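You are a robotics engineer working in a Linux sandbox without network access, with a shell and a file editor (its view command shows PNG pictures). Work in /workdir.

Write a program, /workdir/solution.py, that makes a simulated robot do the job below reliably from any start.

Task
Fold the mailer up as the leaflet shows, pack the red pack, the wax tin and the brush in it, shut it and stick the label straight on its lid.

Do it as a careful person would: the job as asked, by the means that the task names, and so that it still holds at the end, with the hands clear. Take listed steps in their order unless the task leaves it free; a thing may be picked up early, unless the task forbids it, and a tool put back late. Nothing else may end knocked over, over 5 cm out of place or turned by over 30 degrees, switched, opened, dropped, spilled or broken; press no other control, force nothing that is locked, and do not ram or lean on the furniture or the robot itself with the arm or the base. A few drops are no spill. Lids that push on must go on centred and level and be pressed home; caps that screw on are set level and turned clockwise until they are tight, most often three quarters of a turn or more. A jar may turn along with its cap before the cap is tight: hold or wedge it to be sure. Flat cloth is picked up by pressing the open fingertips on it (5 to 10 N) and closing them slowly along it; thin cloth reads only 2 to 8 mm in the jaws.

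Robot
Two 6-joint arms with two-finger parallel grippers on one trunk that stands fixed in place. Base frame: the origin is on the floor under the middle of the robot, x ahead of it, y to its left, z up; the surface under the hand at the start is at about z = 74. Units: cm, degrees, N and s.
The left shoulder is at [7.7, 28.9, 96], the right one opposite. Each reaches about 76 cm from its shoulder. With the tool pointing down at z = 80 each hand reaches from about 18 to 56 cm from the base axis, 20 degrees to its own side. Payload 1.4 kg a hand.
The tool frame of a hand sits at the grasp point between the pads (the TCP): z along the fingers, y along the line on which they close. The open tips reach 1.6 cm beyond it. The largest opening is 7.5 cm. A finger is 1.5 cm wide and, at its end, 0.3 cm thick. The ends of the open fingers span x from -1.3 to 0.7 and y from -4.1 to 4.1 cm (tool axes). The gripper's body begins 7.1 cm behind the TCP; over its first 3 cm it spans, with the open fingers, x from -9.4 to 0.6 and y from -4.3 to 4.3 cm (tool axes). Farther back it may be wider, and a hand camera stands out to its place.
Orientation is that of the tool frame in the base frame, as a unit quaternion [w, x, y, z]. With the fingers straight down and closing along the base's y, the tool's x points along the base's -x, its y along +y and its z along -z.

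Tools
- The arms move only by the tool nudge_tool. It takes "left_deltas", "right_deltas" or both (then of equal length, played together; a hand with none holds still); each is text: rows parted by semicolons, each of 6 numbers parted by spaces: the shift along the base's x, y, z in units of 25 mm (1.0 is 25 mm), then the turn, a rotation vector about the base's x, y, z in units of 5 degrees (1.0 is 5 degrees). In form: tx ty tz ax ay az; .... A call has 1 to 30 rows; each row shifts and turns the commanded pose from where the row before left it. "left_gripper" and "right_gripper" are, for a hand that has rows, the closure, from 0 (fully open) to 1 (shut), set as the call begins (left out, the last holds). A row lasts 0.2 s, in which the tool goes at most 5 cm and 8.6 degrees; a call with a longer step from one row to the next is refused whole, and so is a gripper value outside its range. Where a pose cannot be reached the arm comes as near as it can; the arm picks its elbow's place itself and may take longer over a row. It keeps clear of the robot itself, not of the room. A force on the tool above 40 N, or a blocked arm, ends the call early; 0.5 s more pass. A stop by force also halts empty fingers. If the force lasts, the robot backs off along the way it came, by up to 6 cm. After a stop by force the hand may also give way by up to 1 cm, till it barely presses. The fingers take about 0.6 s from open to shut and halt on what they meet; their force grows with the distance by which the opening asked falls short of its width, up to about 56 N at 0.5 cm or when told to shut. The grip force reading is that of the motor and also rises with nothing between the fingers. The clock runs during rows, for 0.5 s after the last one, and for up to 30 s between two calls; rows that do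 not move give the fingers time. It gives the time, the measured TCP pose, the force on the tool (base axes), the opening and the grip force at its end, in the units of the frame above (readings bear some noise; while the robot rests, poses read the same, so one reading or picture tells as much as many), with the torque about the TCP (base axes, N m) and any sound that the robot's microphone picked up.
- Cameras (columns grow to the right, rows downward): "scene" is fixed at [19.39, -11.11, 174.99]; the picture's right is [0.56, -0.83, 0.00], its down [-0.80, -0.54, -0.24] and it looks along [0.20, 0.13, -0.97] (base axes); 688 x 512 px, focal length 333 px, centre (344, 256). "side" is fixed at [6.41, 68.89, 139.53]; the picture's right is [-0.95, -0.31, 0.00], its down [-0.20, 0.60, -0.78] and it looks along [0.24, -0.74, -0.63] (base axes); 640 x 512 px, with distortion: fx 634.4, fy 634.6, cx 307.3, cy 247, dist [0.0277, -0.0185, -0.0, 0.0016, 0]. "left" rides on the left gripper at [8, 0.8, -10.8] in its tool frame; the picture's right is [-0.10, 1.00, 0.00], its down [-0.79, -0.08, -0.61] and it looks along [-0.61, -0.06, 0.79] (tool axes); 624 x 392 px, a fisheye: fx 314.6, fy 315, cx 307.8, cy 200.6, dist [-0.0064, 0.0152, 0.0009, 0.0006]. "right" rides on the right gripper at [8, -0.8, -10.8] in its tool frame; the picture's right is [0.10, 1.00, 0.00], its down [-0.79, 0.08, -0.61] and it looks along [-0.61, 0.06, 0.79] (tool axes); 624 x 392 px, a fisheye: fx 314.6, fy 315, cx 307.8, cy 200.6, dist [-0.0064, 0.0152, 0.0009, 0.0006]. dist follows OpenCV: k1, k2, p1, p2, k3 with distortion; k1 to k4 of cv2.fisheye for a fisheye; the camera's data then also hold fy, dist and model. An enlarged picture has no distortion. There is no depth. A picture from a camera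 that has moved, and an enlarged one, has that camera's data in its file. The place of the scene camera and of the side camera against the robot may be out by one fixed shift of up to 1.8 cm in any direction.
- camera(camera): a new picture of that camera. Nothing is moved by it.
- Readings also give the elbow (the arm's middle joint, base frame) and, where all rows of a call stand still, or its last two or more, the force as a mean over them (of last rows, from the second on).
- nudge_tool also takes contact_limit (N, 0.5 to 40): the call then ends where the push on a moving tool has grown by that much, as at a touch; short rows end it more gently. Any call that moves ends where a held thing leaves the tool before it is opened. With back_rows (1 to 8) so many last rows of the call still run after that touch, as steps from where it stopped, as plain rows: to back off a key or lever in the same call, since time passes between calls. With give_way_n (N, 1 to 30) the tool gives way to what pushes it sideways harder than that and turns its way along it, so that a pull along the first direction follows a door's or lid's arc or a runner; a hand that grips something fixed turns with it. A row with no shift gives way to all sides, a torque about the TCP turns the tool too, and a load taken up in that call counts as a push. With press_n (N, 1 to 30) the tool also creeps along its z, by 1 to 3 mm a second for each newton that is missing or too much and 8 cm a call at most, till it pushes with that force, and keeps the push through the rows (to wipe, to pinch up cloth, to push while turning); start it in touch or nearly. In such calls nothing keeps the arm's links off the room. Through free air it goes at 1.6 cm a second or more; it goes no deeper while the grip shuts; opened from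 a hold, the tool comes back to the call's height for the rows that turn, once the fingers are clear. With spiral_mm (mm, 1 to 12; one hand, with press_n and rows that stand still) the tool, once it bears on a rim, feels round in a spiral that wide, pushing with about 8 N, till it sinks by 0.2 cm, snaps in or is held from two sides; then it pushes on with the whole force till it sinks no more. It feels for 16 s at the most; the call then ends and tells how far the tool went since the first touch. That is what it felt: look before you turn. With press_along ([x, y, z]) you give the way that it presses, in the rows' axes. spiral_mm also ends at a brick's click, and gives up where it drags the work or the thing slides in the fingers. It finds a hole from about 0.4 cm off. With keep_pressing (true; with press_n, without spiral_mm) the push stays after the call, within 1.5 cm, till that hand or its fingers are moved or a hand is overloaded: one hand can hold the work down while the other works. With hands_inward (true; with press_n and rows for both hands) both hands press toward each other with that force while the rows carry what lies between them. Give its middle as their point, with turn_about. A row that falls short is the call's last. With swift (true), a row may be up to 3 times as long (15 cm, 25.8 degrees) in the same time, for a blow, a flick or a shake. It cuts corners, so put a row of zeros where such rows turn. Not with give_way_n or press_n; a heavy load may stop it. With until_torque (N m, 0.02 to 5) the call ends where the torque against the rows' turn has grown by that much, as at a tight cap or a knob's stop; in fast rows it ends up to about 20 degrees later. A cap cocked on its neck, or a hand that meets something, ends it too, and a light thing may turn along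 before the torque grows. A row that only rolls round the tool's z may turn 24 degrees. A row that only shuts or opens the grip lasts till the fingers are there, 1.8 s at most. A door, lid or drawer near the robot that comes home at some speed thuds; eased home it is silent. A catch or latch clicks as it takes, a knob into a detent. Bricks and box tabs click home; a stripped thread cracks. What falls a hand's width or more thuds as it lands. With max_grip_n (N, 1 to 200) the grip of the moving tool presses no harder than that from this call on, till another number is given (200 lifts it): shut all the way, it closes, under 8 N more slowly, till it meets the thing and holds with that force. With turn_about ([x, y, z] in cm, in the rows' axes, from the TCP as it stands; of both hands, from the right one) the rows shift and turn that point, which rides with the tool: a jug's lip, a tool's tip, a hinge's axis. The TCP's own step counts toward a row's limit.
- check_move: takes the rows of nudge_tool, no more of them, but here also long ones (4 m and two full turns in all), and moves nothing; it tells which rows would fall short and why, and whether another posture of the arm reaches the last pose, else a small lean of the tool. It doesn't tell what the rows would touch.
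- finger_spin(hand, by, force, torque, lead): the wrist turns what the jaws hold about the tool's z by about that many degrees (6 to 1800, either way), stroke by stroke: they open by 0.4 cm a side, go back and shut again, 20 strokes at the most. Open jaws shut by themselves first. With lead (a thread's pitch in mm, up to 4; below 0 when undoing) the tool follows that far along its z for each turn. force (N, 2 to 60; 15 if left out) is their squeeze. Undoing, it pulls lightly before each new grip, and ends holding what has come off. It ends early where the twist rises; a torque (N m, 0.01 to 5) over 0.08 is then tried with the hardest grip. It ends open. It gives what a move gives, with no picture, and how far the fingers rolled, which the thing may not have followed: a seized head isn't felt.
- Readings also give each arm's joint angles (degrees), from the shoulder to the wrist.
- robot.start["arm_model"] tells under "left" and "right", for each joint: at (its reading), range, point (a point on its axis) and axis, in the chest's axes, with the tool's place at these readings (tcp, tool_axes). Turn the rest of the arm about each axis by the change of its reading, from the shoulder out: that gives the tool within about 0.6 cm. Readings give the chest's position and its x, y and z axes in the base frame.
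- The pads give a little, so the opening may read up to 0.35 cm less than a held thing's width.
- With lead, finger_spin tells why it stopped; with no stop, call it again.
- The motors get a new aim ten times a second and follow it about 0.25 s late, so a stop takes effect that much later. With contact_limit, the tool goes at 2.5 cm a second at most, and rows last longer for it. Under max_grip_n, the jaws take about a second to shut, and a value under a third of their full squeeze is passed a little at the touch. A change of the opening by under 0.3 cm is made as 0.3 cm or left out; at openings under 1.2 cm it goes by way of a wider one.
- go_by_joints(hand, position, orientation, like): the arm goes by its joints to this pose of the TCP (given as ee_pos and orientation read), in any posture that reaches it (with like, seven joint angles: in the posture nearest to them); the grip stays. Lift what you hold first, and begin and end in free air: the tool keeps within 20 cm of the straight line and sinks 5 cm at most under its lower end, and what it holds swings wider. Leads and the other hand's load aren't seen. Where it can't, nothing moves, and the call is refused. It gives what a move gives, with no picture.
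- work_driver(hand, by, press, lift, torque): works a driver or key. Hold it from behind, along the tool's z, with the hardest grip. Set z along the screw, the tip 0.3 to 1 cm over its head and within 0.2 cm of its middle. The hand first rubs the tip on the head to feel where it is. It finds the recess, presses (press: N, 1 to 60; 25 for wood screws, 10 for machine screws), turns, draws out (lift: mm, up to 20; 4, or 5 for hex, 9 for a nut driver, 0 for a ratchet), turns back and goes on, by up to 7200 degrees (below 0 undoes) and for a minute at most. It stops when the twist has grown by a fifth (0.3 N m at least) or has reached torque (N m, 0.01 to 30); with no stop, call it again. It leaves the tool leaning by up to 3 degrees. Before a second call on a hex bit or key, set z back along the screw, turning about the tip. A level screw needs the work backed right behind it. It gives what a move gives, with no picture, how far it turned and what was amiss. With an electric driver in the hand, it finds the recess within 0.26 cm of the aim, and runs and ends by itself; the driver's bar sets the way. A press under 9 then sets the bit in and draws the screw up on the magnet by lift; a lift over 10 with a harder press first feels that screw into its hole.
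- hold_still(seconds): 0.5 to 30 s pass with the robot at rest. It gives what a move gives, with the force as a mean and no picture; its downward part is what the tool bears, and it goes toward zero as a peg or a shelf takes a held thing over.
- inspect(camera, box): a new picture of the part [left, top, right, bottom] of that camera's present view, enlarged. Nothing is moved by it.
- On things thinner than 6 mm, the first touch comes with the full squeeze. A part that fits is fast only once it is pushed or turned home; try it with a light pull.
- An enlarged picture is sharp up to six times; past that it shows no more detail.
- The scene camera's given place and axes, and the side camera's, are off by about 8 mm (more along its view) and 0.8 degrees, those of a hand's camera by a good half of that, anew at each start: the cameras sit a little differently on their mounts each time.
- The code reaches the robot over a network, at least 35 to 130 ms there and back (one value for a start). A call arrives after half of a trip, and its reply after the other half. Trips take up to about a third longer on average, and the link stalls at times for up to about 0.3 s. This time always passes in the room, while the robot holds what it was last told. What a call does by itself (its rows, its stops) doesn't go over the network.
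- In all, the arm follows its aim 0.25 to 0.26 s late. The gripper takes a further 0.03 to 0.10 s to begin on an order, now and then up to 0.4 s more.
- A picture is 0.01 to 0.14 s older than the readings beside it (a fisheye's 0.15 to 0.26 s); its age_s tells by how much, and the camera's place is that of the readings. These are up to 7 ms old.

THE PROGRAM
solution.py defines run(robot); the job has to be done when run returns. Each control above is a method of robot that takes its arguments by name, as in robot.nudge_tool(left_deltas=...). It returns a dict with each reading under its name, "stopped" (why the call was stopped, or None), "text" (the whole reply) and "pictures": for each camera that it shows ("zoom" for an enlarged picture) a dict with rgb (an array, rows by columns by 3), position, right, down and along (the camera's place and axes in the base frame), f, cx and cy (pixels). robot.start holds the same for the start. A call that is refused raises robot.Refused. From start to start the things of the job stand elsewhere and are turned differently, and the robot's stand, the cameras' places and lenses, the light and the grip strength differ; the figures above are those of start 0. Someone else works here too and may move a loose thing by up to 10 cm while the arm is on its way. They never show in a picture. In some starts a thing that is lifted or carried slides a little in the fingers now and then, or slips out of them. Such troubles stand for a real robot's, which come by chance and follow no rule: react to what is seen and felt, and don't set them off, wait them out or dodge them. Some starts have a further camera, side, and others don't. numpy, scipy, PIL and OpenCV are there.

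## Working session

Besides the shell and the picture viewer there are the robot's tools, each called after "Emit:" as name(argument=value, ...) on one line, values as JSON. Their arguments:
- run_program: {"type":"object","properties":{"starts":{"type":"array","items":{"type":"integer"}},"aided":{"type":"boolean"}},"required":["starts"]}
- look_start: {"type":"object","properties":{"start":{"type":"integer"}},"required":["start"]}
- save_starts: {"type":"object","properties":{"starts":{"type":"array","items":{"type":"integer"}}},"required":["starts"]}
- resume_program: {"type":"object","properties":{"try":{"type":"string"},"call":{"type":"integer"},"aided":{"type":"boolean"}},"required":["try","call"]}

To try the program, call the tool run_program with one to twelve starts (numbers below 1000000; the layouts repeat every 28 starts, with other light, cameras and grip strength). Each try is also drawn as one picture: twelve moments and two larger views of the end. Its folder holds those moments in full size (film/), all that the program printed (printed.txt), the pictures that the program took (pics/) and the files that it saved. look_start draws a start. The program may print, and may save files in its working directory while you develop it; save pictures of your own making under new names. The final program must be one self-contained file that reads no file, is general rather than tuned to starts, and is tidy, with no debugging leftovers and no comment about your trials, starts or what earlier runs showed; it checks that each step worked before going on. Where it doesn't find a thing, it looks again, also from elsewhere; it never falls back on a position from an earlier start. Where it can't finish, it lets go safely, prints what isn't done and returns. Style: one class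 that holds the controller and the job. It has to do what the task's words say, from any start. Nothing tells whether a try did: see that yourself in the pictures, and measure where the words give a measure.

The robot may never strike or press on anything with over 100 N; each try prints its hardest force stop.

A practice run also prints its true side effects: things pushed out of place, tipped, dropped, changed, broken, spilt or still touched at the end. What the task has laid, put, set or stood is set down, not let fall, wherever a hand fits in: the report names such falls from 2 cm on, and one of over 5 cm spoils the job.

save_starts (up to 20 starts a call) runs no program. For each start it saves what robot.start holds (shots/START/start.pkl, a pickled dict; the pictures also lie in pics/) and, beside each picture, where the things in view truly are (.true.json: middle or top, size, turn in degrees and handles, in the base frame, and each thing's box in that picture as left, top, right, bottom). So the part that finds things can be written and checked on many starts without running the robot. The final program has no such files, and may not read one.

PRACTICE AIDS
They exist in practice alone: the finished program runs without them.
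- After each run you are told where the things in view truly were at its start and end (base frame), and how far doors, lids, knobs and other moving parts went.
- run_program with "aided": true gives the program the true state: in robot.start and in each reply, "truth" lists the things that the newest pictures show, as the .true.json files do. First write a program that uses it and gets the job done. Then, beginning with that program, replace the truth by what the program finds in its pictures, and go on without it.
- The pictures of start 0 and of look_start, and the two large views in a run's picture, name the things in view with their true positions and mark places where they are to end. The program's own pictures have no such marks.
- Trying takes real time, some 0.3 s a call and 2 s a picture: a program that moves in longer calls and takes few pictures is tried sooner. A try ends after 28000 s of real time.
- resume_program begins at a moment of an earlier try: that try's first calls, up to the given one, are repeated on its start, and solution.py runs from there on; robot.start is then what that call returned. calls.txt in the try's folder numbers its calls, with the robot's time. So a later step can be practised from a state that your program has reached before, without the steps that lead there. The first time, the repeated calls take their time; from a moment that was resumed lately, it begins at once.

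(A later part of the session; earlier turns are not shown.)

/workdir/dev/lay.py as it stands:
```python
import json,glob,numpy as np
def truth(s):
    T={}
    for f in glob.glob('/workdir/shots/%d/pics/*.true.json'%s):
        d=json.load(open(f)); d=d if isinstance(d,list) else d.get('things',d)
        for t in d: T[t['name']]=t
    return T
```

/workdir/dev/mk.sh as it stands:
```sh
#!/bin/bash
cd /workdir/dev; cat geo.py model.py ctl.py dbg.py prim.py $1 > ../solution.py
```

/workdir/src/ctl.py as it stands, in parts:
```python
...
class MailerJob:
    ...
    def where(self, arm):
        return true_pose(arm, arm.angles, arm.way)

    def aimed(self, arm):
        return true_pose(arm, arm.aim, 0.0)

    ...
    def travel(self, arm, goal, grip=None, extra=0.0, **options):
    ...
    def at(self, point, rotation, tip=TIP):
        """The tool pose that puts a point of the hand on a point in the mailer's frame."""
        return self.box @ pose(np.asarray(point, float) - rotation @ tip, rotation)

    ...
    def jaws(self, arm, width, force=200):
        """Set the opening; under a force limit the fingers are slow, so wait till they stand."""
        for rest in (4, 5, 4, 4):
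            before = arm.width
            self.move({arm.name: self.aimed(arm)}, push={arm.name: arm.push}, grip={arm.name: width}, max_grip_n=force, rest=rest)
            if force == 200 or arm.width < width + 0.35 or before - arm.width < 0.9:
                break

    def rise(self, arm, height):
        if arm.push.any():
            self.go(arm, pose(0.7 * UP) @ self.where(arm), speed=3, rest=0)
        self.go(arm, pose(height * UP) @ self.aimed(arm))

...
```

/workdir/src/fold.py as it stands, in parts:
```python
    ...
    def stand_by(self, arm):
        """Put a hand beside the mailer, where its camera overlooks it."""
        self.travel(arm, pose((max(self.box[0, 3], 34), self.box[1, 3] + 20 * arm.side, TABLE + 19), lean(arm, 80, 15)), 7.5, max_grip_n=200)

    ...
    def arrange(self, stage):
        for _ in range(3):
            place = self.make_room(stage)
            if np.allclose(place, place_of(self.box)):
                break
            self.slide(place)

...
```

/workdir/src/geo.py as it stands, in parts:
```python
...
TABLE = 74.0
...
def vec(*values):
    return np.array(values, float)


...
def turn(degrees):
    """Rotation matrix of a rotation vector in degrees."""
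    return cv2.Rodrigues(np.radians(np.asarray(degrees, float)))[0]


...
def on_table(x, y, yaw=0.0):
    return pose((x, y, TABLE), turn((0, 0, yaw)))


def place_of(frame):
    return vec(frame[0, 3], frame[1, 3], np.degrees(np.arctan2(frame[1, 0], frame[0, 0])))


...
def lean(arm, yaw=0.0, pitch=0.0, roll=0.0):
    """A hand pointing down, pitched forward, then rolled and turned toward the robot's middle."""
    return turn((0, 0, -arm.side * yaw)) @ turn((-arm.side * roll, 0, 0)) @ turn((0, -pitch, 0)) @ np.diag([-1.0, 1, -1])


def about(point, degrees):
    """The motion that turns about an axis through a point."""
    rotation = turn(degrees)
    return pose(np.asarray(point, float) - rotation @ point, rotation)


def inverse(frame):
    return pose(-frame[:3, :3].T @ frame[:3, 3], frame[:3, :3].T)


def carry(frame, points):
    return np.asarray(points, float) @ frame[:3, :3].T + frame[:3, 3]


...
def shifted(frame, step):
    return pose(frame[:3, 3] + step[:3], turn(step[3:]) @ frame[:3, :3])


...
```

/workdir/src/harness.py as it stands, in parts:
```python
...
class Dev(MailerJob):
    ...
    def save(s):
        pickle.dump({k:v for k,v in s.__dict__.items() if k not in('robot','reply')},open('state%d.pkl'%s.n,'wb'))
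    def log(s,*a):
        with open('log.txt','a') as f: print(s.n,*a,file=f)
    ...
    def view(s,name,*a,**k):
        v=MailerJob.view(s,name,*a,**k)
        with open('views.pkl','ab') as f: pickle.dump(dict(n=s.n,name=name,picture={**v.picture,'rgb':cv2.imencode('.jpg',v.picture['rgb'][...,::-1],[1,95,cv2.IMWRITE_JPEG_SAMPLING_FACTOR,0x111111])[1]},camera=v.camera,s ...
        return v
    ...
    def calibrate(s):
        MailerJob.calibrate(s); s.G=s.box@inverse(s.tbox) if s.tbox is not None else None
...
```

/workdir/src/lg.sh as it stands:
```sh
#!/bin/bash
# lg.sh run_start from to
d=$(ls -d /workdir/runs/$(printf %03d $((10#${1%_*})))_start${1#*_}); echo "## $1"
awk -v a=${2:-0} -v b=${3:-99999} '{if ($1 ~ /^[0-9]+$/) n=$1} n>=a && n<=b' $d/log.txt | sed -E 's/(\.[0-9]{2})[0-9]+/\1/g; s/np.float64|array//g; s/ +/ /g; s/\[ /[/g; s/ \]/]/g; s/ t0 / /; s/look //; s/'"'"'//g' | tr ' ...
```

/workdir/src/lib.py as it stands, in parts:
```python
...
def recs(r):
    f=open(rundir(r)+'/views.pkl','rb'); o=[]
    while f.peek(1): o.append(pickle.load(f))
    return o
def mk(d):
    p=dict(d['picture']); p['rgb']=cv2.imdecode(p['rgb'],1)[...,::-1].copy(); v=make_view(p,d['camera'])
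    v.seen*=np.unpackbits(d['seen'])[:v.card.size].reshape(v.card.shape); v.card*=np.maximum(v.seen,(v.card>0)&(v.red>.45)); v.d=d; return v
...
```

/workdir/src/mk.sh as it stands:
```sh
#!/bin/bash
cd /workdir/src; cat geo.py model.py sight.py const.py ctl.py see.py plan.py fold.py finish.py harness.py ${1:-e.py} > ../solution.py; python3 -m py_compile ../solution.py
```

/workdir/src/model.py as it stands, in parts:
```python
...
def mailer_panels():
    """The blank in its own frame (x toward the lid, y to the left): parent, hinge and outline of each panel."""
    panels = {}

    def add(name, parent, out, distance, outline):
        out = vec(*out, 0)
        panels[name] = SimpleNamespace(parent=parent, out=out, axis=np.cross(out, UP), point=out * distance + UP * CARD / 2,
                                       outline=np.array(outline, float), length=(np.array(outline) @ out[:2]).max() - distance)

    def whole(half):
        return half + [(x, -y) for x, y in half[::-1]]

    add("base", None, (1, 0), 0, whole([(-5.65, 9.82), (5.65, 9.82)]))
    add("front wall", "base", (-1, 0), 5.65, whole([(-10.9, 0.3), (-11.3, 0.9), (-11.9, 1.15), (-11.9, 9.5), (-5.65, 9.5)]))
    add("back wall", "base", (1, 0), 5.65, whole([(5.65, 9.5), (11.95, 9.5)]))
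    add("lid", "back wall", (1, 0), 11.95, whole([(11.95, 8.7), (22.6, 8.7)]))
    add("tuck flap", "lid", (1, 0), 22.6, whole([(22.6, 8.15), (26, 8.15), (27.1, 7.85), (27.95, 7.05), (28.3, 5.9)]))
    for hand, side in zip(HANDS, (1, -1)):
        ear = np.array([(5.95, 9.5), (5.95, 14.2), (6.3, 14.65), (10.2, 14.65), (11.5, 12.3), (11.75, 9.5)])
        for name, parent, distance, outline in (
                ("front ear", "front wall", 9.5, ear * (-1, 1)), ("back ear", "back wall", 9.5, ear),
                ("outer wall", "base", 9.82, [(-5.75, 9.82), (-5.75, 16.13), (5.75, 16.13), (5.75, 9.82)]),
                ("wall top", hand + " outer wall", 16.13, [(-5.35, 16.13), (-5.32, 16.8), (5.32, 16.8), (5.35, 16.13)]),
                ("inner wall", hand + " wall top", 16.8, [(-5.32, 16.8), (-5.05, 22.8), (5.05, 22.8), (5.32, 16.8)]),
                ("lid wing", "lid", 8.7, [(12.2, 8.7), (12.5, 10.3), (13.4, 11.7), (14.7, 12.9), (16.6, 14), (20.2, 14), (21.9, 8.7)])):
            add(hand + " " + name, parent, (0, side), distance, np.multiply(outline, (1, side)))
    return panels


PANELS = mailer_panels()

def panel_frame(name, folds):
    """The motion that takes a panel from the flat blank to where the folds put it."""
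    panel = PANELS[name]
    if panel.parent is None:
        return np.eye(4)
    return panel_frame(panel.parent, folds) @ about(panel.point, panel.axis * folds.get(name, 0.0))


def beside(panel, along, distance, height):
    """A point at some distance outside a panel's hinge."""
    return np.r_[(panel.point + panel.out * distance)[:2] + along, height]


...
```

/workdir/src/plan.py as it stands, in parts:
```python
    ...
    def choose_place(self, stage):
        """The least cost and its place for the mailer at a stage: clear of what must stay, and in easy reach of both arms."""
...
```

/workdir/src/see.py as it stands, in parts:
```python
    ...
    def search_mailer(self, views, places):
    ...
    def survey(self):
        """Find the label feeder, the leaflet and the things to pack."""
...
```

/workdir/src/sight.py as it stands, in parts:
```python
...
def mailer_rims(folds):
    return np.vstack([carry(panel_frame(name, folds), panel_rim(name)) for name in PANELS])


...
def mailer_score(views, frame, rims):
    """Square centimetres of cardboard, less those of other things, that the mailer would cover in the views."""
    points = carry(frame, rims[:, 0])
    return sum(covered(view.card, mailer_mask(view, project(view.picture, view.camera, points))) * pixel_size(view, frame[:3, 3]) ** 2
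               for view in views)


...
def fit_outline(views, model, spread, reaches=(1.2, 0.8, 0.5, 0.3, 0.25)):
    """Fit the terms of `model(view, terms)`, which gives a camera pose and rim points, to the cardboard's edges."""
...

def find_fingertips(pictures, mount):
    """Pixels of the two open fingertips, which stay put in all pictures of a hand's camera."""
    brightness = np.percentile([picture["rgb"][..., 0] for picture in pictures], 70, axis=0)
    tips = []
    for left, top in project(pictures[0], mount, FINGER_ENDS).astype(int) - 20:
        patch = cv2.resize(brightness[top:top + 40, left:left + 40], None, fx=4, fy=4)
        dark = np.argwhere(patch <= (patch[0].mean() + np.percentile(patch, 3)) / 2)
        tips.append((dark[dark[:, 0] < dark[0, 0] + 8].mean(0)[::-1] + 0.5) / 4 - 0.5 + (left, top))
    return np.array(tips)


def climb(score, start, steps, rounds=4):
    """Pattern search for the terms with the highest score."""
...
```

```bash
cd /workdir/src; cat > e.py <<'E'
def xnip(self, arm, name, along, rotation, tag, close, force, bias, then=None, press=18):
    panel = PANELS[name]
    width, inward = min(7.5, panel.length + 1.6), -np.sign(rotation[:, 1] @ panel.out)
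    inner, outer = vec(0.5, inward * width / 2, 1.6), vec(0.5, -inward * width / 2, 1.6)
    def spot(z, tilt, tip):
        return self.at(beside(panel, along, panel.length / 2 + 0.1 - inward * tip[1], z), turn(-panel.axis * tilt) @ rotation, tip)
    def touch(z, tilt, tip):
        self.go(arm, spot(z, tilt, tip), 3, 6)
        return carry(self.where(arm), tip)[2] - TABLE
    def tips():
        T=inverse(self.G@self.tbox)@self.where(arm)
        return [float(round((carry(T,(0.5,k*inward*arm.width/2,1.6))-panel.point)@panel.out,2)) for k in (1,-1)]
    self.travel(arm, spot(2, 7, outer), width, max_grip_n=200)
    self.go(arm, spot(0.8, 7, outer), within=0.25)
    table, card = touch(-0.2, 7, outer), touch(0.1, -1, inner)
    self.go(arm, spot(card - 0.1, np.degrees((card - table) / panel.length) + bias, inner), 3, press)
    t0=tips()
    self.go(arm, self.aimed(arm), press=press, grip=panel.length+close, max_grip_n=force, rest=6); w1=arm.width
    pivot = carry(self.aimed(arm), (0.5, inward * arm.width / 2, 1.6))
    k={} if then is None else dict(grip=panel.length+then,max_grip_n=8)
    self.go(arm, [about(pivot, self.box[:3, :3] @ panel.axis * tilt) @ self.aimed(arm) for tilt in (6,12,17)], press=press, rest=0,**k)
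    self.fresh={}; self.view(arm.name)
    self.log(name[0]+tag,t0,'w%.2f %.2f'%(w1-panel.length,arm.width-panel.length),self.fresh.get('mailer '+name,{}).get('now'))
    self.jaws(arm, 7.5); self.rise(arm, 3); self.view(arm.name); self.box=self.G@self.tbox
def go(robot):
    s=Dev(robot); t=time.time()
    s.calibrate(); s.survey(); s.save()
    V=[('A',-1.5,8,.3),('B',.1,200,.3,-.3),('C',-.2,8,.3),('D',-.2,4,.3),('E',-.2,8,-1),('F',-.2,8,1.5),('G',-.2,8,.3,None,26)]
    try: front=s.choose_place('front')[0]<4
    except Trouble: front=False
    s.arrange('back ears')
    for v in V: xnip(s,s.right,'right back ear',(8,0),lean(s.right,0,10),*v)
    if front:
        s.rise(s.right,6); s.arrange('front'); s.stand_by(s.left)
        for v in V: xnip(s,s.right,'front wall',(0,-6.5),lean(s.right,90,18),*v)
        for p in (8,28): xnip(s,s.right,'front wall',(0,-6.5),lean(s.right,90,p),'p%d'%p,-.2,8,.3)
    else:
        s.stand_by(s.right)
        for v in V: xnip(s,s.left,'left back ear',(8,0),lean(s.left,0,10),*v)
    print(s.n,time.time()-t)
E
./mk.sh; python3 - <<'E'
import sys; sys.path.append('/workdir/dev')
import os; os.chdir('/workdir/dev')
from lay import truth
for s in range(28):
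    try:
        T=truth(s); m=T['mailer']; l=T.get('leaflet') or [t for n,t in T.items() if 'leaf' in n][0]
        print(s,[round(x) for x in m['centre'][:2]],[round(x) for x in l['centre'][:2]],end=' | ')
    except Exception as e: print(s,[round(x) for x in m['centre'][:2]],end=' | ')
E
```

```text
0 [31, 3] | 1 [27, -5] | 2 [25, 12] | 3 [42, 9] | 4 [39, 8] | 5 [29, 11] | 6 [43, 4] | 7 [27, 12] | 8 [31, -2] | 9 [28, 9] | 10 [38, 3] | 11 [41, 4] | 12 [36, -1] | 13 [38, 2] | 14 [27, 16] | 15 [34, 0] | 16 [37, -3] | 17 [33, 17] | 18 [22, -3] | 19 [30, 10] | 20 [38, 14] | 21 [38, 9] | 22 [31, 9] | 23 [29, 5] | 24 [30, 1] | 25 [27, 4] | 26 [33, -1] | 27 [23, -1] | 
```

Emit:
run_program(starts=[3,10,19,20], aided=true)

```text
start 3: the program ran to its end; ended at 611 s after 350 calls; force stops 0; side effects: none; picture: runs/097_start3/film.png
truly, at the start (base frame, cm): mailer middle [42.1, 8.6, 74.2], turned -94.0 degrees; red pack middle [34.1, -25.9, 74.8], turned -70.0 degrees; mailer inside top [42.5, 8.6, 74.3], turned -94.0 degrees; wax tin middle [60.7, -16.7, 74.8], turned -27.0 degrees; brush middle [45.8, -23.2, 74.9], turned 109.0 degrees; label middle [43.4, 37.8, 81.5], turned -65.0 degrees; mailer front wall middle [33.3, 9.3, 74.2], turned to 0.0 degrees (shut 90.0, open 0.0); mailer left front ear middle [34.3, 21.2, 74.2], turned to -0.0 degrees (shut 90.0, open 0.0); mailer right inner wall middle [40.6, -11.2, 74.2], turned to 0.0 degrees (shut 90.0, open 0.0); mailer right front ear middle [32.5, -2.7, 74.2], turned to -0.0 degrees (shut 90.0, open 0.0); mailer right wall top middle [40.8, -7.8, 74.2], turned to 0.0 degrees (shut 90.0, open 0.0); mailer right outer wall middle [41.1, -4.3, 74.2], turned to -0.0 degrees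 (shut 90.0, open 0.0); mailer left outer wall middle [43.1, 21.6, 74.2], turned to -0.0 degrees (shut 90.0, open 0.0); mailer left wall top middle [43.3, 25.1, 74.2], turned to 0.0 degrees (shut 90.0, open 0.0); mailer left inner wall middle [43.6, 28.5, 74.2], turned to 0.0 degrees (shut 90.0, open 0.0); mailer right back ear middle [49.8, -4.0, 74.1], turned to 0.0 degrees (shut 90.0, open 0.0)
truly, at the end (base frame, cm): mailer middle [36.2, 1.5, 74.2], turned -94.0 degrees; red pack middle [51.4, -42.3, 74.8], turned -107.0 degrees; mailer inside top [36.6, 1.4, 74.3], turned -94.0 degrees; wax tin middle [60.7, -16.7, 74.8], turned -27.0 degrees; brush middle [53.3, -30.4, 74.9], turned 88.0 degrees; label middle [43.4, 37.8, 81.5], turned -65.0 degrees; mailer right front ear middle [26.6, -9.8, 74.2], turned to 0.1 degrees (shut 90.0, open 0.0); mailer front wall middle [27.4, 2.1, 74.2], turned to 0.0 degrees (shut 90.0, open 0.0); mailer right outer wall middle [35.1, -11.5, 74.2], turned to 0.0 degrees (shut 90.0, open 0.0); mailer right wall top middle [34.9, -15.0, 74.2], turned to 0.1 degrees (shut 90.0, open 0.0); mailer right inner wall middle [34.6, -18.4, 74.2], turned to -0.0 degrees (shut 90.0, open 0.0); mailer left inner wall middle [37.7, 21.3, 74.2], turned to -0.0 degrees (shut 90.0, open 0.0); mailer right back ear middle [43.9, -11.2, 74.3], turned to 3.5 degrees (shut 90.0, open 0.0); mailer left wall top middle [37.4, 17.9, 74.2], turned to 0.0 degrees (shut 90.0, open 0.0); mailer back wall middle [45.0, 0.8, 74.2], turned to -0.0 degrees (shut 90.0, open 0.0); mailer left outer wall middle [37.2, 14.4, 74.2], turned to 0.0 degrees (shut 90.0, open 0.0)
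truly, parts that move: mailer front wall turns from 90 (shut) to 0 (open) degrees: 0 at the start, 0 to 0 on the way, 0 at the end; mailer left front ear turns from 90 (shut) to 0 (open) degrees: -0 at the start, -0 to 0.1 on the way, 0.1 at the end; mailer right inner wall turns from 90 (shut) to 0 (open) degrees: 0 at the start, 0 to 0 on the way, -0 at the end; mailer right front ear turns from 90 (shut) to 0 (open) degrees: -0 at the start, -0 to 0.1 on the way, 0.1 at the end; mailer right wall top turns from 90 (shut) to 0 (open) degrees: 0 at the start, 0 to 0.1 on the way, 0.1 at the end; mailer right outer wall turns from 90 (shut) to 0 (open) degrees: -0 at the start, -0 to -0 on the way, 0 at the end; mailer left outer wall turns from 90 (shut) to 0 (open) degrees: -0 at the start, -0 to -0 on the way, 0 at the end; mailer left wall top turns from 90 (shut) to 0 (open) degrees: 0 at the start, 0 to 0.1 on the way, 0 at the end
350 1047.9854757785797
{'nudge_tool': 922.8, 'camera': 69.8, 'inspect': 4.8} 51

start 10: the program ran to its end; ended at 594 s after 333 calls; force stops 0; side effects: none; picture: runs/097_start10/film.png
truly, at the start (base frame, cm): mailer middle [37.6, 3.1, 74.1], turned -97.0 degrees; red pack middle [46.6, -30.0, 74.8], turned 35.0 degrees; mailer inside top [38.0, 3.0, 74.3], turned -97.0 degrees; wax tin middle [57.7, -20.4, 74.8], turned 163.0 degrees; brush middle [27.5, -32.6, 74.9], turned 102.0 degrees; label middle [33.6, 40.3, 81.5], turned -107.0 degrees; mailer front wall middle [28.9, 4.1, 74.1], turned to 0.0 degrees (shut 90.0, open 0.0); mailer right inner wall middle [35.2, -16.7, 74.1], turned to 0.0 degrees (shut 90.0, open 0.0); mailer left front ear middle [30.4, 16.0, 74.1], turned to -0.0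 degrees (shut 90.0, open 0.0); mailer right wall top middle [35.6, -13.3, 74.1], turned to 0.0 degrees (shut 90.0, open 0.0); mailer left outer wall middle [39.1, 16.0, 74.1], turned to -0.0 degrees (shut 90.0, open 0.0); mailer right outer wall middle [36.0, -9.8, 74.1], turned to -0.0 degrees (shut 90.0, open 0.0); mailer left wall top middle [39.6, 19.4, 74.1], turned to 0.0 degrees (shut 90.0, open 0.0); mailer right front ear middle [27.5, -7.8, 74.1], turned to -0.0 degrees (shut 90.0, open 0.0); mailer back wall middle [46.3, 2.0, 74.1], turned to -0.0 degrees (shut 90.0, open 0.0); mailer left back ear middle [47.6, 13.9, 74.1], turned to 0.0 degrees (shut 90.0, open 0.0)
truly, at the end (base frame, cm): mailer middle [39.2, 2.5, 74.2], turned -98.0 degrees; red pack middle [46.6, -30.0, 74.8], turned 35.0 degrees; mailer inside top [39.6, 2.4, 74.3], turned -98.0 degrees; wax tin middle [57.7, -20.4, 74.8], turned 163.0 degrees; brush middle [27.5, -32.6, 74.9], turned 102.0 degrees; label middle [33.6, 40.3, 81.5], turned -107.0 degrees; mailer right front ear middle [28.9, -8.2, 74.4], turned to 0.0 degrees (shut 90.0, open 0.0); mailer front wall middle [30.5, 3.7, 74.4], turned to 5.0 degrees (shut 90.0, open 0.0); mailer right outer wall middle [37.4, -10.4, 74.2], turned to 0.0 degrees (shut 90.0, open 0.0); mailer right wall top middle [36.9, -13.9, 74.2], turned to 0.2 degrees (shut 90.0, open 0.0); mailer right inner wall middle [36.4, -17.3, 74.2], turned to -0.0 degrees (shut 90.0, open 0.0); mailer right back ear middle [46.1, -10.7, 74.3], turned to 3.4 degrees (shut 90.0, open 0.0); mailer left inner wall middle [42.1, 22.2, 74.2], turned to 0.0 degrees (shut 90.0, open 0.0); mailer left wall top middle [41.6, 18.8, 74.2], turned to 0.1 degrees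 (shut 90.0, open 0.0); mailer left front ear middle [32.4, 15.6, 74.4], turned to 0.0 degrees (shut 90.0, open 0.0); mailer back wall middle [47.9, 1.2, 74.2], turned to -0.0 degrees (shut 90.0, open 0.0)
truly, parts that move: mailer front wall turns from 90 (shut) to 0 (open) degrees: 0 at the start, 0 to 21 on the way, 5 at the end; mailer right inner wall turns from 90 (shut) to 0 (open) degrees: 0 at the start, 0 to 0 on the way, -0 at the end; mailer left front ear turns from 90 (shut) to 0 (open) degrees: -0 at the start, -0 to -0 on the way, 0 at the end; mailer right wall top turns from 90 (shut) to 0 (open) degrees: 0 at the start, 0 to 0.2 on the way, 0.2 at the end; mailer left outer wall turns from 90 (shut) to 0 (open) degrees: -0 at the start, -0 to -0 on the way, -0 at the end; mailer right outer wall turns from 90 (shut) to 0 (open) degrees: -0 at the start, -0 to 0.1 on the way, 0 at the end; mailer left wall top turns from 90 (shut) to 0 (open) degrees: 0 at the start, 0 to 0.2 on the way, 0.1 at the end; mailer right front ear turns from 90 (shut) to 0 (open) degrees: -0 at the start, -0 to -0 on the way, 0 at the end
333 1033.5020282268524
{'nudge_tool': 900.0, 'camera': 77.8, 'inspect': 6.9} 49

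start 19: the program ran to its end; ended at 225 s after 100 calls; force stops 0; side effects: none; picture: runs/097_start19/film.png
truly, at the start (base frame, cm): mailer middle [30.0, 9.5, 74.1], turned -110.0 degrees; red pack middle [18.6, -20.8, 74.8], turned -38.0 degrees; mailer inside top [30.4, 9.4, 74.3], turned -110.0 degrees; wax tin middle [48.4, -14.6, 74.8], turned -97.0 degrees; brush middle [33.6, -24.1, 74.9], turned -30.0 degrees; label middle [26.1, 44.2, 81.5], turned -85.0 degrees; mailer left outer wall middle [34.5, 21.8, 74.1], turned to -0.0 degrees (shut 90.0, open 0.0); mailer left back ear middle [42.3, 17.8, 74.1], turned to 0.0 degrees (shut 90.0, open 0.0); mailer left wall top middle [35.7, 25.0, 74.1], turned to 0.0 degrees (shut 90.0, open 0.0); mailer right wall top middle [24.4, -6.0, 74.1], turned to 0.0 degrees (shut 90.0, open 0.0); mailer left inner wall middle [36.9, 28.2, 74.1], turned to 0.0 degrees (shut 90.0, open 0.0); mailer right inner wall middle [23.2, -9.2, 74.1], turned to 0.0 degrees (shut 90.0, open 0.0); mailer back wall middle [38.3, 6.5, 74.1], turned to -0.0 degrees (shut 90.0, open 0.0); mailer left front ear middle [26.0, 23.8, 74.1], turned to -0.0 degrees (shut 90.0, open 0.0); mailer right outer wall middle [25.6, -2.7, 74.1], turned to -0.0 degrees (shut 90.0, open 0.0); mailer right back ear middle [34.1, -4.7, 74.1], turned to 0.0 degrees (shut 90.0, open 0.0)
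truly, at the end (base frame, cm): mailer middle [30.0, 9.5, 74.1], turned -110.0 degrees; red pack middle [18.6, -20.8, 74.8], turned -38.0 degrees; mailer inside top [30.4, 9.4, 74.3], turned -110.0 degrees; wax tin middle [48.4, -14.6, 74.8], turned -97.0 degrees; brush middle [27.6, -22.1, 74.9], turned -27.0 degrees; label middle [26.1, 44.2, 81.5], turned -85.0 degrees; label feeder middle [30.1, 44.6, 77.7], turned -85.0 degrees; mailer right inner wall middle [23.2, -9.2, 74.1], turned to 0.0 degrees (shut 90.0, open 0.0); mailer right wall top middle [24.4, -6.0, 74.1], turned to 0.0 degrees (shut 90.0, open 0.0); mailer left inner wall middle [36.9, 28.2, 74.1], turned to 0.0 degrees (shut 90.0, open 0.0); mailer right outer wall middle [25.6, -2.7, 74.1], turned to -0.0 degrees (shut 90.0, open 0.0); mailer right back ear middle [34.1, -4.7, 74.1], turned to 0.0 degrees (shut 90.0, open 0.0); mailer left wall top middle [35.7, 25.0, 74.1], turned to 0.0 degrees (shut 90.0, open 0.0); mailer left front ear middle [26.0, 23.8, 74.1], turned to -0.0 degrees (shut 90.0, open 0.0); mailer left outer wall middle [34.5, 21.8, 74.1], turned to -0.0 degrees (shut 90.0, open 0.0); mailer right front ear middle [17.8, 1.2, 74.1], turned to -0.0 degrees (shut 90.0, open 0.0)
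truly, parts that move: mailer left outer wall turns from 90 (shut) to 0 (open) degrees: -0 at the start, -0 to -0 on the way, -0 at the end; mailer left back ear turns from 90 (shut) to 0 (open) degrees: 0 at the start, 0 to 0 on the way, 0 at the end; mailer left wall top turns from 90 (shut) to 0 (open) degrees: 0 at the start, 0 to 0 on the way, 0 at the end; mailer right wall top turns from 90 (shut) to 0 (open) degrees: 0 at the start, 0 to 0 on the way, 0 at the end; mailer left inner wall turns from 90 (shut) to 0 (open) degrees: 0 at the start, 0 to 0 on the way, 0 at the end; mailer right inner wall turns from 90 (shut) to 0 (open) degrees: 0 at the start, 0 to 0 on the way, 0 at the end; mailer back wall turns from 90 (shut) to 0 (open) degrees: -0 at the start, -0 to -0 on the way, -0 at the end; mailer left front ear turns from 90 (shut) to 0 (open) degrees: -0 at the start, -0 to -0 on the way, -0 at the end
FAILED Trouble("right hand out of reach, approached as far as the arm can row 1 (row 1: the arm would meet the robot's body; short by 2.7 cm and 1.0 degrees)") [('go', 1626), ('arrange', 1431), ('make_room', 1036), ('carry_item', 1067), ('locate', 980), ('travel', 813), ('play', 705), ('send', 1586), ('send', 665)]
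{'nudge_tool': 231.0, 'camera': 43.6, 'inspect': 2.9} 54

start 20: the program ran to its end; ended at 534 s after 277 calls; force stops 1, the hardest at 40 N; side effects: so mailer front is still touched; picture: runs/097_start20/film.png
truly, at the start (base frame, cm): mailer middle [37.8, 13.5, 74.1], turned -96.0 degrees; red pack middle [40.6, -23.8, 74.8], turned 87.0 degrees; mailer inside top [38.2, 13.4, 74.3], turned -96.0 degrees; wax tin middle [25.3, -16.5, 74.8], turned 71.0 degrees; brush middle [52.8, -10.7, 74.9], turned 165.0 degrees; label middle [47.8, 43.6, 81.5], turned -81.0 degrees; mailer right inner wall middle [35.6, -6.3, 74.1], turned to 0.0 degrees (shut 90.0, open 0.0); mailer right wall top middle [36.0, -2.9, 74.1], turned to 0.0 degrees (shut 90.0, open 0.0); mailer right outer wall middle [36.4, 0.5, 74.1], turned to -0.0 degrees (shut 90.0, open 0.0); mailer right front ear middle [27.9, 2.4, 74.1], turned to -0.0 degrees (shut 90.0, open 0.0); mailer right back ear middle [45.1, 0.6, 74.1], turned to 0.0 degrees (shut 90.0, open 0.0); mailer front wall middle [29.0, 14.4, 74.1], turned to 0.0 degrees (shut 90.0, open 0.0); mailer right lid wing middle [54.0, 0.6, 74.1], turned to 0.0 degrees (shut 90.0, open 0.0); mailer left front ear middle [30.4, 26.3, 74.1], turned to -0.0 degrees (shut 90.0, open 0.0); mailer back wall middle [46.5, 12.5, 74.1], turned to -0.0 degrees (shut 90.0, open 0.0); mailer left outer wall middle [39.1, 26.4, 74.1], turned to -0.0 degrees (shut 90.0, open 0.0)
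truly, at the end (base frame, cm): mailer middle [41.3, 2.6, 74.2], turned -91.0 degrees; red pack middle [62.1, -36.9, 74.8], turned 82.0 degrees; mailer inside top [41.7, 2.6, 74.3], turned -91.0 degrees; wax tin middle [51.6, -37.2, 74.8], turned 15.0 degrees; brush middle [53.6, -25.2, 74.9], turned 95.0 degrees; label middle [47.8, 43.6, 81.5], turned -81.0 degrees; mailer right front ear middle [32.4, -9.2, 74.2], turned to 0.2 degrees (shut 90.0, open 0.0); mailer front wall middle [32.6, 2.8, 74.1], turned to 0.0 degrees (shut 90.0, open 0.0); mailer right outer wall middle [41.0, -10.4, 74.2], turned to 0.0 degrees (shut 90.0, open 0.0); mailer right wall top middle [41.0, -13.9, 74.2], turned to 0.2 degrees (shut 90.0, open 0.0); mailer right inner wall middle [40.9, -17.3, 74.2], turned to 0.0 degrees (shut 90.0, open 0.0); mailer right back ear middle [49.7, -9.6, 74.3], turned to 4.1 degrees (shut 90.0, open 0.0); mailer left inner wall middle [41.8, 22.5, 74.2], turned to 0.0 degrees (shut 90.0, open 0.0); mailer back wall middle [50.2, 2.4, 74.2], turned to -0.0 degrees (shut 90.0, open 0.0); mailer left wall top middle [41.7, 19.1, 74.2], turned to 0.1 degrees (shut 90.0, open 0.0); mailer left front ear middle [33.0, 14.8, 74.2], turned to 0.0 degrees (shut 90.0, open 0.0)
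truly, parts that move: mailer right inner wall turns from 90 (shut) to 0 (open) degrees: 0 at the start, 0 to 0 on the way, 0 at the end; mailer right wall top turns from 90 (shut) to 0 (open) degrees: 0 at the start, 0 to 0.2 on the way, 0.2 at the end; mailer right outer wall turns from 90 (shut) to 0 (open) degrees: -0 at the start, -0 to -0 on the way, 0 at the end; mailer right front ear turns from 90 (shut) to 0 (open) degrees: -0 at the start, -0 to 0.2 on the way, 0.2 at the end; mailer right back ear turns from 90 (shut) to 0 (open) degrees: 0 at the start, 0 to 20.1 on the way, 4.1 at the end; mailer front wall turns from 90 (shut) to 0 (open) degrees: 0 at the start, 0 to 0 on the way, 0 at the end; mailer right lid wing turns from 90 (shut) to 0 (open) degrees: 0 at the start, 0 to 0.1 on the way, 0.1 at the end; mailer left front ear turns from 90 (shut) to 0 (open) degrees: -0 at the start, -0 to -0 on the way, 0 at the end
FAILED Trouble('stopped in row 3 (right hand): the force on the tool passed its limit at 40 N (the readings are from after the stop); the commanded pose is now the measured one') [('go', 1630), ('xnip', 1616), ('go', 838), ('move', 690), ('play', 705), ('send', 1586), ('send', 665)]
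{'nudge_tool': 756.8, 'camera': 61.6, 'inspect': 5.3} 61
```

```bash
cd /workdir/src; for s in 3 10 19 20; do ./lg.sh 97_$s 50; done
```

```text
## 97_3
56 calibrated 0.94 24|57 scene 226 1.0 [0.32 -0.69 1.58 0.32 0.01 0.28]|59 scene 292 0.99 [0.17 -0.33 -0.01 0.18 0.09 -0.03]|82 place front ((0.91), ([41., 4., 0.]))|82 place back ears ((0.0), ([32., 0., 0.]))|88 held right 4.41|95 held right 4.41|114 [35.7 2. 3.7] |114 place back ears ((-0.08), ([35.7 , 1.96, 3.73]))|120 held right 3.29|126 held right 3.29|138 rA [-0.76, 5.92] w-0.74 -0.74 16.3|150 rB [-0.59, 6.2] w0.13 -0.15 16.3|162 rC [-0.32, 6.47] w-0.15 -0.15 17.3|174 rD [-0.4, 6.34] w-0.07 -0.11 16.9|186 rE [-0.43, 6.36] w-0.15 -0.18 18.6|198 rF [-0.31, 6.44] w-0.18 -0.22 15.0|211 rG [-0.36, 6.42] w-0.07 -0.15 18.1|216 place front ((0.91), ([41., 4., 0.]))|231 [40. 2.2 -0.3] RBE=4|231 place front ((-0.19), ([40. , 2.24, -0.27]))|241 fA [0.04, 7.5] w-0.48 -0.90 0.0|254 fB [0.06, 7.52] w0.12 -0.33 0.0|266 fC [0.19, 7.67] w-0.16 -0.30 0.0|278 fD [0.22, 7.68] w-0.09 -0.23 0.0|292 fE [-0.01, 7.44] w-0.06 -0.20 0.0|305 fF [0.18, 7.63] w-0.06 -0.20 0.0|318 fG [0.24, 7.7] w-0.20 -0.20 0.0|332 fp8 [-0.1, 7.39] w-0.06 -0.16 0.0|346 fp28 [0.26, 7.67] w-0.20 -0.33 0.0|
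## 97_10
60 calibrated 0.87 26|61 scene 248 0.98 [1.41 0.21 -1.36 0.03 0.18 -1.27]|63 scene 289 0.99 [0.59 -0.19 0.19 0.09 0.24 -0.03]|86 place front ((0.80), ([41., 3., 0.]))|86 place back ears ((0.0), ([32., 0., 0.]))|100 [33.6 0.4 -0.6] |100 place back ears ((-2.12), ([33.57, 0.38, -0.56]))|108 rA [-0.43, 6.27] w-0.83 -0.83 16.9|120 rB [-0.4, 6.39] w0.13 -0.18 16.1|132 rC [-0.44, 6.28] w-0.05 -0.11 16.7|144 rD [-0.36, 6.37] w-0.11 -0.16 0.0|156 rE [-0.6, 6.19] w0.21 -0.18 18.7|168 rF [-0.52, 6.23] w-0.13 -0.16 17.8|180 rG [-0.48, 6.3] w-0.29 -0.26 18.2|185 place front ((0.80), ([41., 3., 0.]))|200 [39.5 1.3 -3.6] RBE=3|200 place front ((0.80), ([41., 3., 0.]))|212 [41.4 2.9 -1.6] |212 place front ((0.80), ([41., 3., 0.]))|224 [41.4 3. -1.6] |233 fA [0.01, 7.44] w-0.35 -0.40 16.7|245 fB [-0.1, 7.39] w0.15 -0.17 17.3|257 fC [-0.12, 7.34] w-0.06 -0.09 18.1|269 fD [-0.22, 7.27] w-0.09 -0.11 17.8|281 fE [-0.33, 7.16] w0.04 -0.04 21.0|293 fF [-0.2, 7.28] w-0.14 -0.14 18.8|305 fG [-0.02, 7.47] w-0.09 -0.14 20.7|317 fp8 [-0.18, 7.3] w-0.06 -0.09 16.9|329 fp28 [-0.21, 7.22] w-0.06 -0.09 19.0|
## 97_19
60 calibrated 0.99 26|61 scene 207 0.99 [-0.49 -0.74 0.78 0.55 -0.24 -0.81]|63 scene 273 0.99 [0.11 -0.3 -0.07 0.18 0.07 -0.09]|86 place front ((13.30), ([36., 5., -10.]))|86 place back ears ((0.0), ([32., 0., 0.]))|91 held right 0.03| Trouble the right hand does not hold what it should carry_item| Trouble right hand out of reach, approached as far as the arm can row 3 (row 3: the arm would meet the robot send|98 STOP 104.0 144.0 [arrange, make_room, carry_item, locate, travel]| Trouble right hand out of reach, approached as far as the arm can row 1 (row 1: the arm would meet the robot send|99 STOP 104.0 144.0 [arrange, make_room, carry_item, locate, travel]| Trouble right hand out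 of reach, approached as far as the arm can row 1 (row 1: the arm would meet the robot send|100 STOP 104.0 144.0 [arrange, make_room, carry_item, locate, travel]|
## 97_20
58 calibrated 1.02 24|59 scene 234 0.98 [1.73 0.5 1.45 -0.2 0.9 -0.01]|61 scene 266 0.98 [0.83 -0.58 0.38 0.33 0.45 -0.03]|84 place front ((0.68), ([42., 2., 0.]))|84 place back ears ((0.0), ([32., 0., 0.]))|91 held right 4.84|97 held right 4.84|105 held right 4.4|111 held right 4.4|119 held right 3.28|123 held right 3.28|144 [33.6 1.8 1.1] |144 place back ears ((-1.94), ([33.65, 1.79, 1.09]))|152 rA [-0.28, 6.47] w-0.77 -0.77 16.7|164 rB [-0.26, 6.52] w0.17 -0.15 16.8|176 rC [-0.31, 6.49] w-0.19 -0.23 17.1|188 rD [-0.36, 6.43] w-0.11 -0.15 0.0|200 rE [-0.31, 6.49] w0.13 0.05 19.0|212 rF [-0.3, 6.45] w-0.15 -0.15 17.7|224 rG [-0.2, 6.6] w0.37 0.17 20.1|229 place front ((0.68), ([42., 2., 0.]))|245 [40.3 0.8 -5.9] RBE=4|245 place front ((0.68), ([42., 2., 0.]))|257 [42.1 1.9 -1.9] |257 place front ((0.68), ([42., 2., 0.]))|269 [42.3 2. -1.9] | Trouble stopped in row 3 (right hand): the force on the tool passed its limit at 40 N (the readings are from send|277 STOP 88.0 100.0 [run, go, xnip, go, move]|
```

```bash
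cd /workdir/src; python3 - <<'E'
import re
s=open('model.py').read()
s=s.replace('''add("base", None, (1, 0), 0, whole(''','''add("base", None, (-1, 0), -5.65, whole(''')
s=s.replace('''    panel = PANELS[name]
    if panel.parent is None:
        return np.eye(4)
    return panel_frame(panel.parent, folds) @ about(panel.point, panel.axis * folds.get(name, 0.0))
''','''    return np.eye(4) if name is None else panel_frame(PANELS[name].parent, folds) @ hinge_motion(name, folds.get(name, 0.0))
''')
s=s.replace('''def panel_frame(name, folds):''','''@lru_cache(4096)
def hinge_motion(name, angle):
    return about(PANELS[name].point, PANELS[name].axis * angle)


def panel_frame(name, folds):''')
s=s.replace('''parent, hinge and outline of each panel."""''','''parent, hinge and outline of each panel.

    The base's hinge is its rear edge, about which the lid's weight can tip it up.
    """''')
open('model.py','w').write(s)
s=open('sight.py').read()
s=s.replace('''def find_fingertips(''','''def search_mailer(views, places, folds):
    """The place near one of those given at which the mailer's shape best covers the cardboard in the views."""
    rims = mailer_rims(folds)

    def score(place):
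        return mailer_score(views, on_table(*place), rims)

    return max((climb(score, start, (2, 2, 8)) for start in sorted(places, key=score)[-4:]), key=lambda found: found[1])[0]


def fit_mailer(views, places, folds, loose):
    """The mailer's place and folds in the views; the `loose` folds may be at any angle, the others are nearly known."""
    folds, place = dict(folds), places[0]
    for starts in (places, None):
        place = search_mailer(views, [place] if starts is None else starts, folds)
        for name in loose:
            angles = np.r_[folds[name], 0, folds["back wall"]] if name == "base" else np.r_[folds[name], np.arange(-12, 125, 6)]
            folds[name] = max(angles, key=lambda angle: mailer_score(views, on_table(*place), mailer_rims({**folds, name: angle}))
                              - 0.01 * abs(angle - angles[0]))

    def state(terms):
        return on_table(*place + terms[:3]), {name: folds[name] + change for name, change in zip(PANELS, terms[3:])}

    @lru_cache(None)
    def rims(*terms):
        box, angles = state(terms)
        return carry(box, mailer_rims(angles))

    def model(view, terms):
        errors = terms[3 + len(PANELS):].reshape(-1, 6)[[other is view for other in views]][0]
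        return shifted(view.camera, errors), rims(*terms[:3 + len(PANELS)])

    spread = [2, 2, 8] + [12 if name in loose else 0.7 for name in PANELS] + [0.1, 0.1, 0.1, 0.25, 0.25, 0.25] * len(views)
    fit = fit_outline(views, model, spread)
    fit.box, fit.folds = state(fit.terms)
    return fit


def find_fingertips(''')
open('sight.py','w').write(s)
E
cat > t8.py <<'E'
from lib import *
import itertools
def looks(r):
    R=recs(r); out=[]; cur=[]
    for d in R:
        if d.get('asked') is None: continue
        if cur and d['n']!=cur[-1]['n']+1: out.append(cur); cur=[]
        cur.append(d)
    return out+[cur] if cur else out
ab=lambda n:''.join(w[0] for w in n.split()).upper()
if __name__=='__main__':
  for r in sys.argv[1:]:
    o=[]
    for g in looks(r):
        V=[mk(d) for d in g]; d=g[-1]; t=time.time()
        fit=fit_mailer(V,[place_of(d['box'])],d['folds'],('base','back wall',*d['asked']))
        T={n[7:]:x['now'] for n,x in d['fresh'].items() if 'now' in x}; T['base']=d['fresh'].get('mailer',{}).get('tilt',0)
        e=place_of(inverse(d['G']@d['tbox'])@fit.box)
        o.append('%d %.1f %.1f %.0f s%.2f'%(d['n'],*e,fit.share)+''.join(' %s %.0f/%.0f'%(ab(n),fit.folds[n],a) for n,a in T.items() if abs(fit.folds[n]-a)>3))
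    print(r,'%.1fs'%(time.time()-t),'|'.join(o))
E
python3 t8.py 96_6 95_0 95_18
```

```text
96_6 0.9s 101 0.2 -0.0 0 s0.99|116 0.1 -0.1 0 s0.99|133 0.1 0.0 0 s1.00|151 0.1 -0.0 -0 s1.00|164 0.2 0.1 -1 s1.00 LBE 92/95|179 0.1 0.0 0 s0.99|195 0.1 -0.0 0 s0.99|210 0.1 0.0 -1 s0.99|222 0.1 -0.0 -0 s0.98|237 0.1 0.1 0 s0.98|257 0.0 0.1 -0 s0.94 RBE 93/87|271 0.0 0.2 -0 s0.98|288 0.0 0.1 -0 s0.97|306 0.2 0.0 -0 s0.95|320 0.1 -0.0 -0 s0.95|332 0.1 0.0 0 s0.95|349 0.0 0.0 -1 s0.96|366 -0.1 0.1 -0 s0.96|383 -0.1 0.2 -0 s0.97|400 -0.1 0.2 -0 s0.96|417 -0.0 0.2 -0 s0.98|433 -0.1 0.2 0 s0.96|448 -0.6 0.2 -1 s0.92 FW 64/76 RBE 89/93|467 -1.0 0.2 0 s0.99|479 -0.0 0.1 -0 s0.95|498 -0.0 0.3 -1 s0.98 LFE 92/99|519 -0.1 0.0 -0 s0.99|551 -0.0 0.1 0 s0.92|562 0.1 0.1 -1 s0.97 B -2/2|576 -0.1 0.1 -0 s0.97 LBE 94/98|647 -0.2 0.2 0 s0.76 RFE 100/90 RIW -0/75 LFE 97/91 RWT 0/36 ROW 0/52 LBE 97/90|659 -0.3 0.3 -1 s0.93 RFE 89/98 FW 74/68 BW 34/37
95_0 0.9s 112 -0.0 -0.0 0 s1.00|127 0.0 -0.0 -0 s1.00|140 -0.0 -0.0 0 s0.99 LBE 91/94|155 -0.1 0.1 0 s0.99|168 -0.0 -0.0 0 s0.98 RBE 90/93 LBE 94/81|182 -0.4 0.1 0 s0.96|198 -0.0 0.1 0 s0.95 RBE 93/88|213 -0.1 0.2 -0 s0.94|230 -0.2 0.2 -0 s0.94|246 -0.1 0.1 0 s0.91|261 -0.1 -0.0 0 s0.87|278 -0.0 0.0 0 s0.89|294 -0.0 0.1 0 s0.87|309 -0.1 0.2 -0 s0.88|324 -0.1 0.0 -0 s0.87|341 -0.1 0.1 -0 s0.89|356 0.0 0.1 -0 s0.89|371 -0.1 0.1 -0 s0.89|386 -0.1 0.0 0 s0.89|401 -0.1 0.2 0 s0.88|416 0.0 0.2 -0 s0.88
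95_18 0.6s 132 0.1 -0.1 -0 s0.99|147 -0.1 -0.0 -0 s0.98|161 0.0 0.0 -0 s0.96|177 0.0 -0.0 -0 s0.97|191 -0.0 0.0 0 s0.95|204 -0.3 -0.0 -0 s0.95 LBE 95/87|220 0.0 0.0 0 s0.90|235 -0.1 0.2 0 s0.80|251 -0.1 0.2 0 s0.85|267 -0.2 0.3 -0 s0.86|283 -0.1 0.1 -0 s0.88|298 -0.1 0.0 -0 s0.89|313 -0.1 0.1 0 s0.88|328 -0.0 0.1 -0 s0.86|343 -0.1 0.1 -0 s0.88|358 -0.1 0.1 1 s0.87|373 -0.0 0.1 0 s0.88|388 -0.0 0.1 0 s0.90|403 -0.1 0.1 1 s0.91|418 -0.0 0.1 0 s0.86|433 -0.0 0.1 0 s0.88
```

```bash
cd /workdir; for r in 089 091; do echo "== $r"; awk '/^def go\(robot\)/{p=1} p' runs/${r}_start11/solution.py | cut -c1-260; done; grep -h "^def H\|^H=" -A1 runs/091_start11/solution.py | cut -c1-200; cut -c1-170 runs/091_start11/printed.txt; sed -n '160,200p' dev/prim.py | cut -c1-240
```

```text
== 089
def go(robot):
    b=s=X(robot,('088',758)); L,R=b.left,b.right; b.see('','side','scene')
    for dip in (40,50,60,70,80):
        if all(b.postures(L,b.P((-1.5,0,z),H(0,dip,-15,-1))) is not None for z in(7,16)): break
    print(dip)
    P=lambda u,z:b.P((u,0,6.6+z),H(0,dip,-15,-1))
    def look(tag):
        b.cam('left'); b.cam('right'); b.zoom('right',(0,0,9),9); t=b.things['label']; print(tag,b.n,L.width,b.reply['left_force'],carry(inverse(b.true_box),t['centre']),t['yaw']+90,t['tilt'],t['foot_top_z'])
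    b.travel(L,P(-.8,9),extra=2,within=.2); look('above'); b.save('above')
    b.go(L,P(-.8,5.5),speed=4); look('5')
    b.go(L,P(-1.2,3.5),speed=3); look('3.5')
    b.go(L,P(-1.8,2),speed=3); look('2')
    b.go(L,P(-2.2,.6),speed=3); look('.6'); b.save('down')
== 091
def go(robot):
    b=s=X(robot,('089',782)); L,R=b.left,b.right; b.see('','side','scene','left','right')
    P=lambda u,z:b.P((u,0,6.6+z),H(0,40,-15,-1))
    def look(tag):
        b.zoom('side',(0,0,8),8); b.cam('left'); b.cam('right'); t=b.things['label']; print(tag,b.n,L.width,b.reply['left_force'],carry(inverse(b.true_box),t['centre']),t['yaw']+90,t['tilt'],t['foot_top_z'])
    Q=lambda u,v,z:b.P((u,v,6.45+z),Ry(15)@O(R,80,30),(.3,0,1.55))
    b.travel(R,Q(3.4,-.3,3),0,within=.2); b.go(R,Q(3.4,-.3,0),push=-UP*6,speed=3); b.show('',['right']); look('held')
    b.jaws(L,1.4,max_grip_n=200); look('open')
    b.go(L,P(-3.6,1.2),speed=2); look('b1')
    b.go(L,P(-5,1.6),speed=2); look('b2')
    b.go(L,P(-7.5,3),speed=2); look('b3'); b.show('',['left']); b.up(L,6)
    for u in (3.4,2,.6,-.8,-2.2,-3.3,4.3):
        b.up(R,1); b.go(R,Q(u,-.3,1.2)); b.go(R,Q(u,-.3,0),push=-UP*6,speed=3)
    b.up(R,5); look('dabbed')
    b.see('','side','scene'); print(b.things['label'])
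def H(h,dip,psi,k): return Rz(h)@Ry(dip)@Rz(psi)@Rx(90*k)@Ry(-90)@DOWN
def go(robot):
 786 (36.4 -2.2 0.1 y-33 t0) BW=91 FW=89 LFE=90 LIW=98 LLW=97 LOW=90 LWT=81 L=91 RFE=90 RIW=98 RLW=103 ROW=90 RWT=82 TF=88
 r [ 3.26 -0.7   6.54] e [-0.53 -0.43  0.02] F [-1.5, -2.3, 13.3] 0.0
held 793 0.06 [0.1, 1.2, 3.6] [ 0.63 -0.42  7.3 ] -32.0 2 [80.3, 82.2]
open 797 1.46 [0.7, -0.1, 1.7] [ 0.44 -0.31  7.  ] -31.0 2 [80.3, 81.7]
TIGHT 797
b1 801 1.46 [4.2, -0.4, -3.5] [ 0.36 -0.36  6.7 ] -31.0 2 [80.3, 81.2]
TIGHT 801
b2 805 1.46 [3.7, -1.1, -2.6] [ 0.3  -0.28  6.4 ] -31.0 2 [80.2, 80.6]
TIGHT 805
b3 809 1.46 [3.3, -0.7, -3.9] [ 0.3  -0.28  6.4 ] -31.0 2 [80.2, 80.6]
 l [-7.19 -0.26  9.34] e [ 0.28 -0.19 -0.25] F [3.3, -0.7, -3.9] 1.46
TIGHT 809
dabbed 843 1.46 [-1.0, -1.0, -3.7] [ 0.22 -0.34  6.4 ] -31.0 2 [80.2, 80.6]
 845 (36.4 -2.1 0.1 y-33 t0) RBE=90
{'name': 'label', 'centre': [36.4, -2.5, 80.4], 'size': [5.0, 8.5, 0.0], 'yaw': -121.0, 'tilt': 2, 'foot_top_z': [80.2, 80.6]}
def need(b,name,lo):
    a=b.things['mailer '+name]['now']
    if a<lo: raise Trouble('%s %s'%(name,a))
def hold_top(b,arm):
    P=lambda z:b.P((5.65,arm.side*4.5,z),O(arm,90,35))
    b.travel(arm,P(25),4,max_grip_n=200,within=.25); b.go(arm,P(19.8)); b.jaws(arm,0); b.go(arm,P(19.6),push=-UP*7,speed=3)
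def wing(s,arm,p=55,keep=False):
    sd=arm.side; R=O(arm,90,p); w=5.4; tip=(-.5,np.sign(R[0,1])*w/2*-1,1.55); P=lambda u,v,z=11.8:s.P((u,sd*v,z),R,tip)
    s.travel(arm,P(8.5,12),w,max_grip_n=200,within=.3)
    s.go(arm,[P(4.5,12),P(2.1,11.3),P(1.5,9),P(2,7.2),P(2.9,6.3)],speed=5); s.tr('swept',arm.name,'side','scene')
    s.jaws(arm,0,max_grip_n=40); s.tr('pinched %.2f'%arm.width,arm.name,'side','scene')
    if keep: s.go(arm,s.aimed(arm),push=-UP*4); keep(); s.go(arm,s.aimed(arm))
    s.jaws(arm,w,max_grip_n=200); s.go(arm,[P(2.5,8.5),P(2.5,12)],speed=8); s.tr('rest',arm.name,'side','scene')
def tuck(s,arm,v=2):
    sd=arm.side; R=O(arm,90,35); w=7.5; tip=(-.2,np.sign(R[0,1])*w/2*-1,1.55); P=lambda u,z:s.P((u,sd*v,17.1+z),R,tip); cams=(arm.name,'side','scene')
    G=s.aimed(arm); A=lambda t:s.box@about(vec(5.65,0,17.1),(0,-t,0))@inverse(s.box)@G; q=arm.aim
    for top in range(20,81,3):
        q,m=solve(arm,A(top+3),q)
        if m>.1 or q[2]>138: break
    s.go(arm,[A(t) for t in np.linspace(0,top,8)],speed=6); s.tr('bent %d'%top,*cams)
    s.go(arm,[A(t) for t in np.linspace(top,top/2,4)],speed=8); s.back_off(arm,3,5); s.tr('free',*cams); s.save('bent')
    Q=lambda a,r=3.4:P(5.65-r*cs(a)[1]+.5*cs(a)[0],r*cs(a)[0]+.6*cs(a)[1])
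    s.travel(arm,P(5.3,5),w,max_grip_n=200,within=.3)
    for a in (40,65,90,115,135):
        m=s.guide(arm,[Q(a)]); s.tr('a%d %s %s'%(a,arm.push,m),*cams)
    s.go(arm,[P(2.3,0),P(2.5,5)],speed=8); s.tr('rest',*cams)
def shut(s,arm,other,th=114,d=3.3):
    cams=(arm.name,'side','scene'); R=O(arm,90,32); w=2*d*cs(th/2)[0]+.4; tip=(.3,-np.sign(R[0,1])*w/2,1.55)
    P=lambda t,e=th:s.P(carry(panel_frame('tuck flap',{'back wall':90,'lid':t,'tuck flap':e}),(22.6+d,arm.side*.5,0)),Ry(-max(0,t-33))@R,tip)
    s.travel(arm,P(0,5),w,within=.3)
    for e in (60,98):
        m=s.guide(arm,[P(0,e-20),P(0,e)]); s.tr('e%d %s %.1f'%(e,arm.push,m),*cams)
    s.back_off(other,5.4,7); s.see('alone',other.name,*cams); s.save('alone')
    s.guide(arm,[P(0)]); s.tr('roof',*cams)
    for t in (20,35,50,60,70):
        m=s.guide(arm,[P(t-7),P(t)]); s.tr('t%d %s %.1f'%(t,arm.push,m),*cams)
    s.save('in'); s.go(arm,s.where(arm)); s.jaws(arm,6); s.up(arm,5); s.see('free',*cams)
    need(s,'tuck flap',88)
    Q=lambda z:s.P((-2.5,0,z),O(arm,30,20))
    s.travel(arm,Q(15),0); s.go(arm,Q(6.8),speed=4)
    for F in (4,10): s.go(arm,Q(6.6),push=-UP*F); s.tr('F%d'%F,*cams)
```

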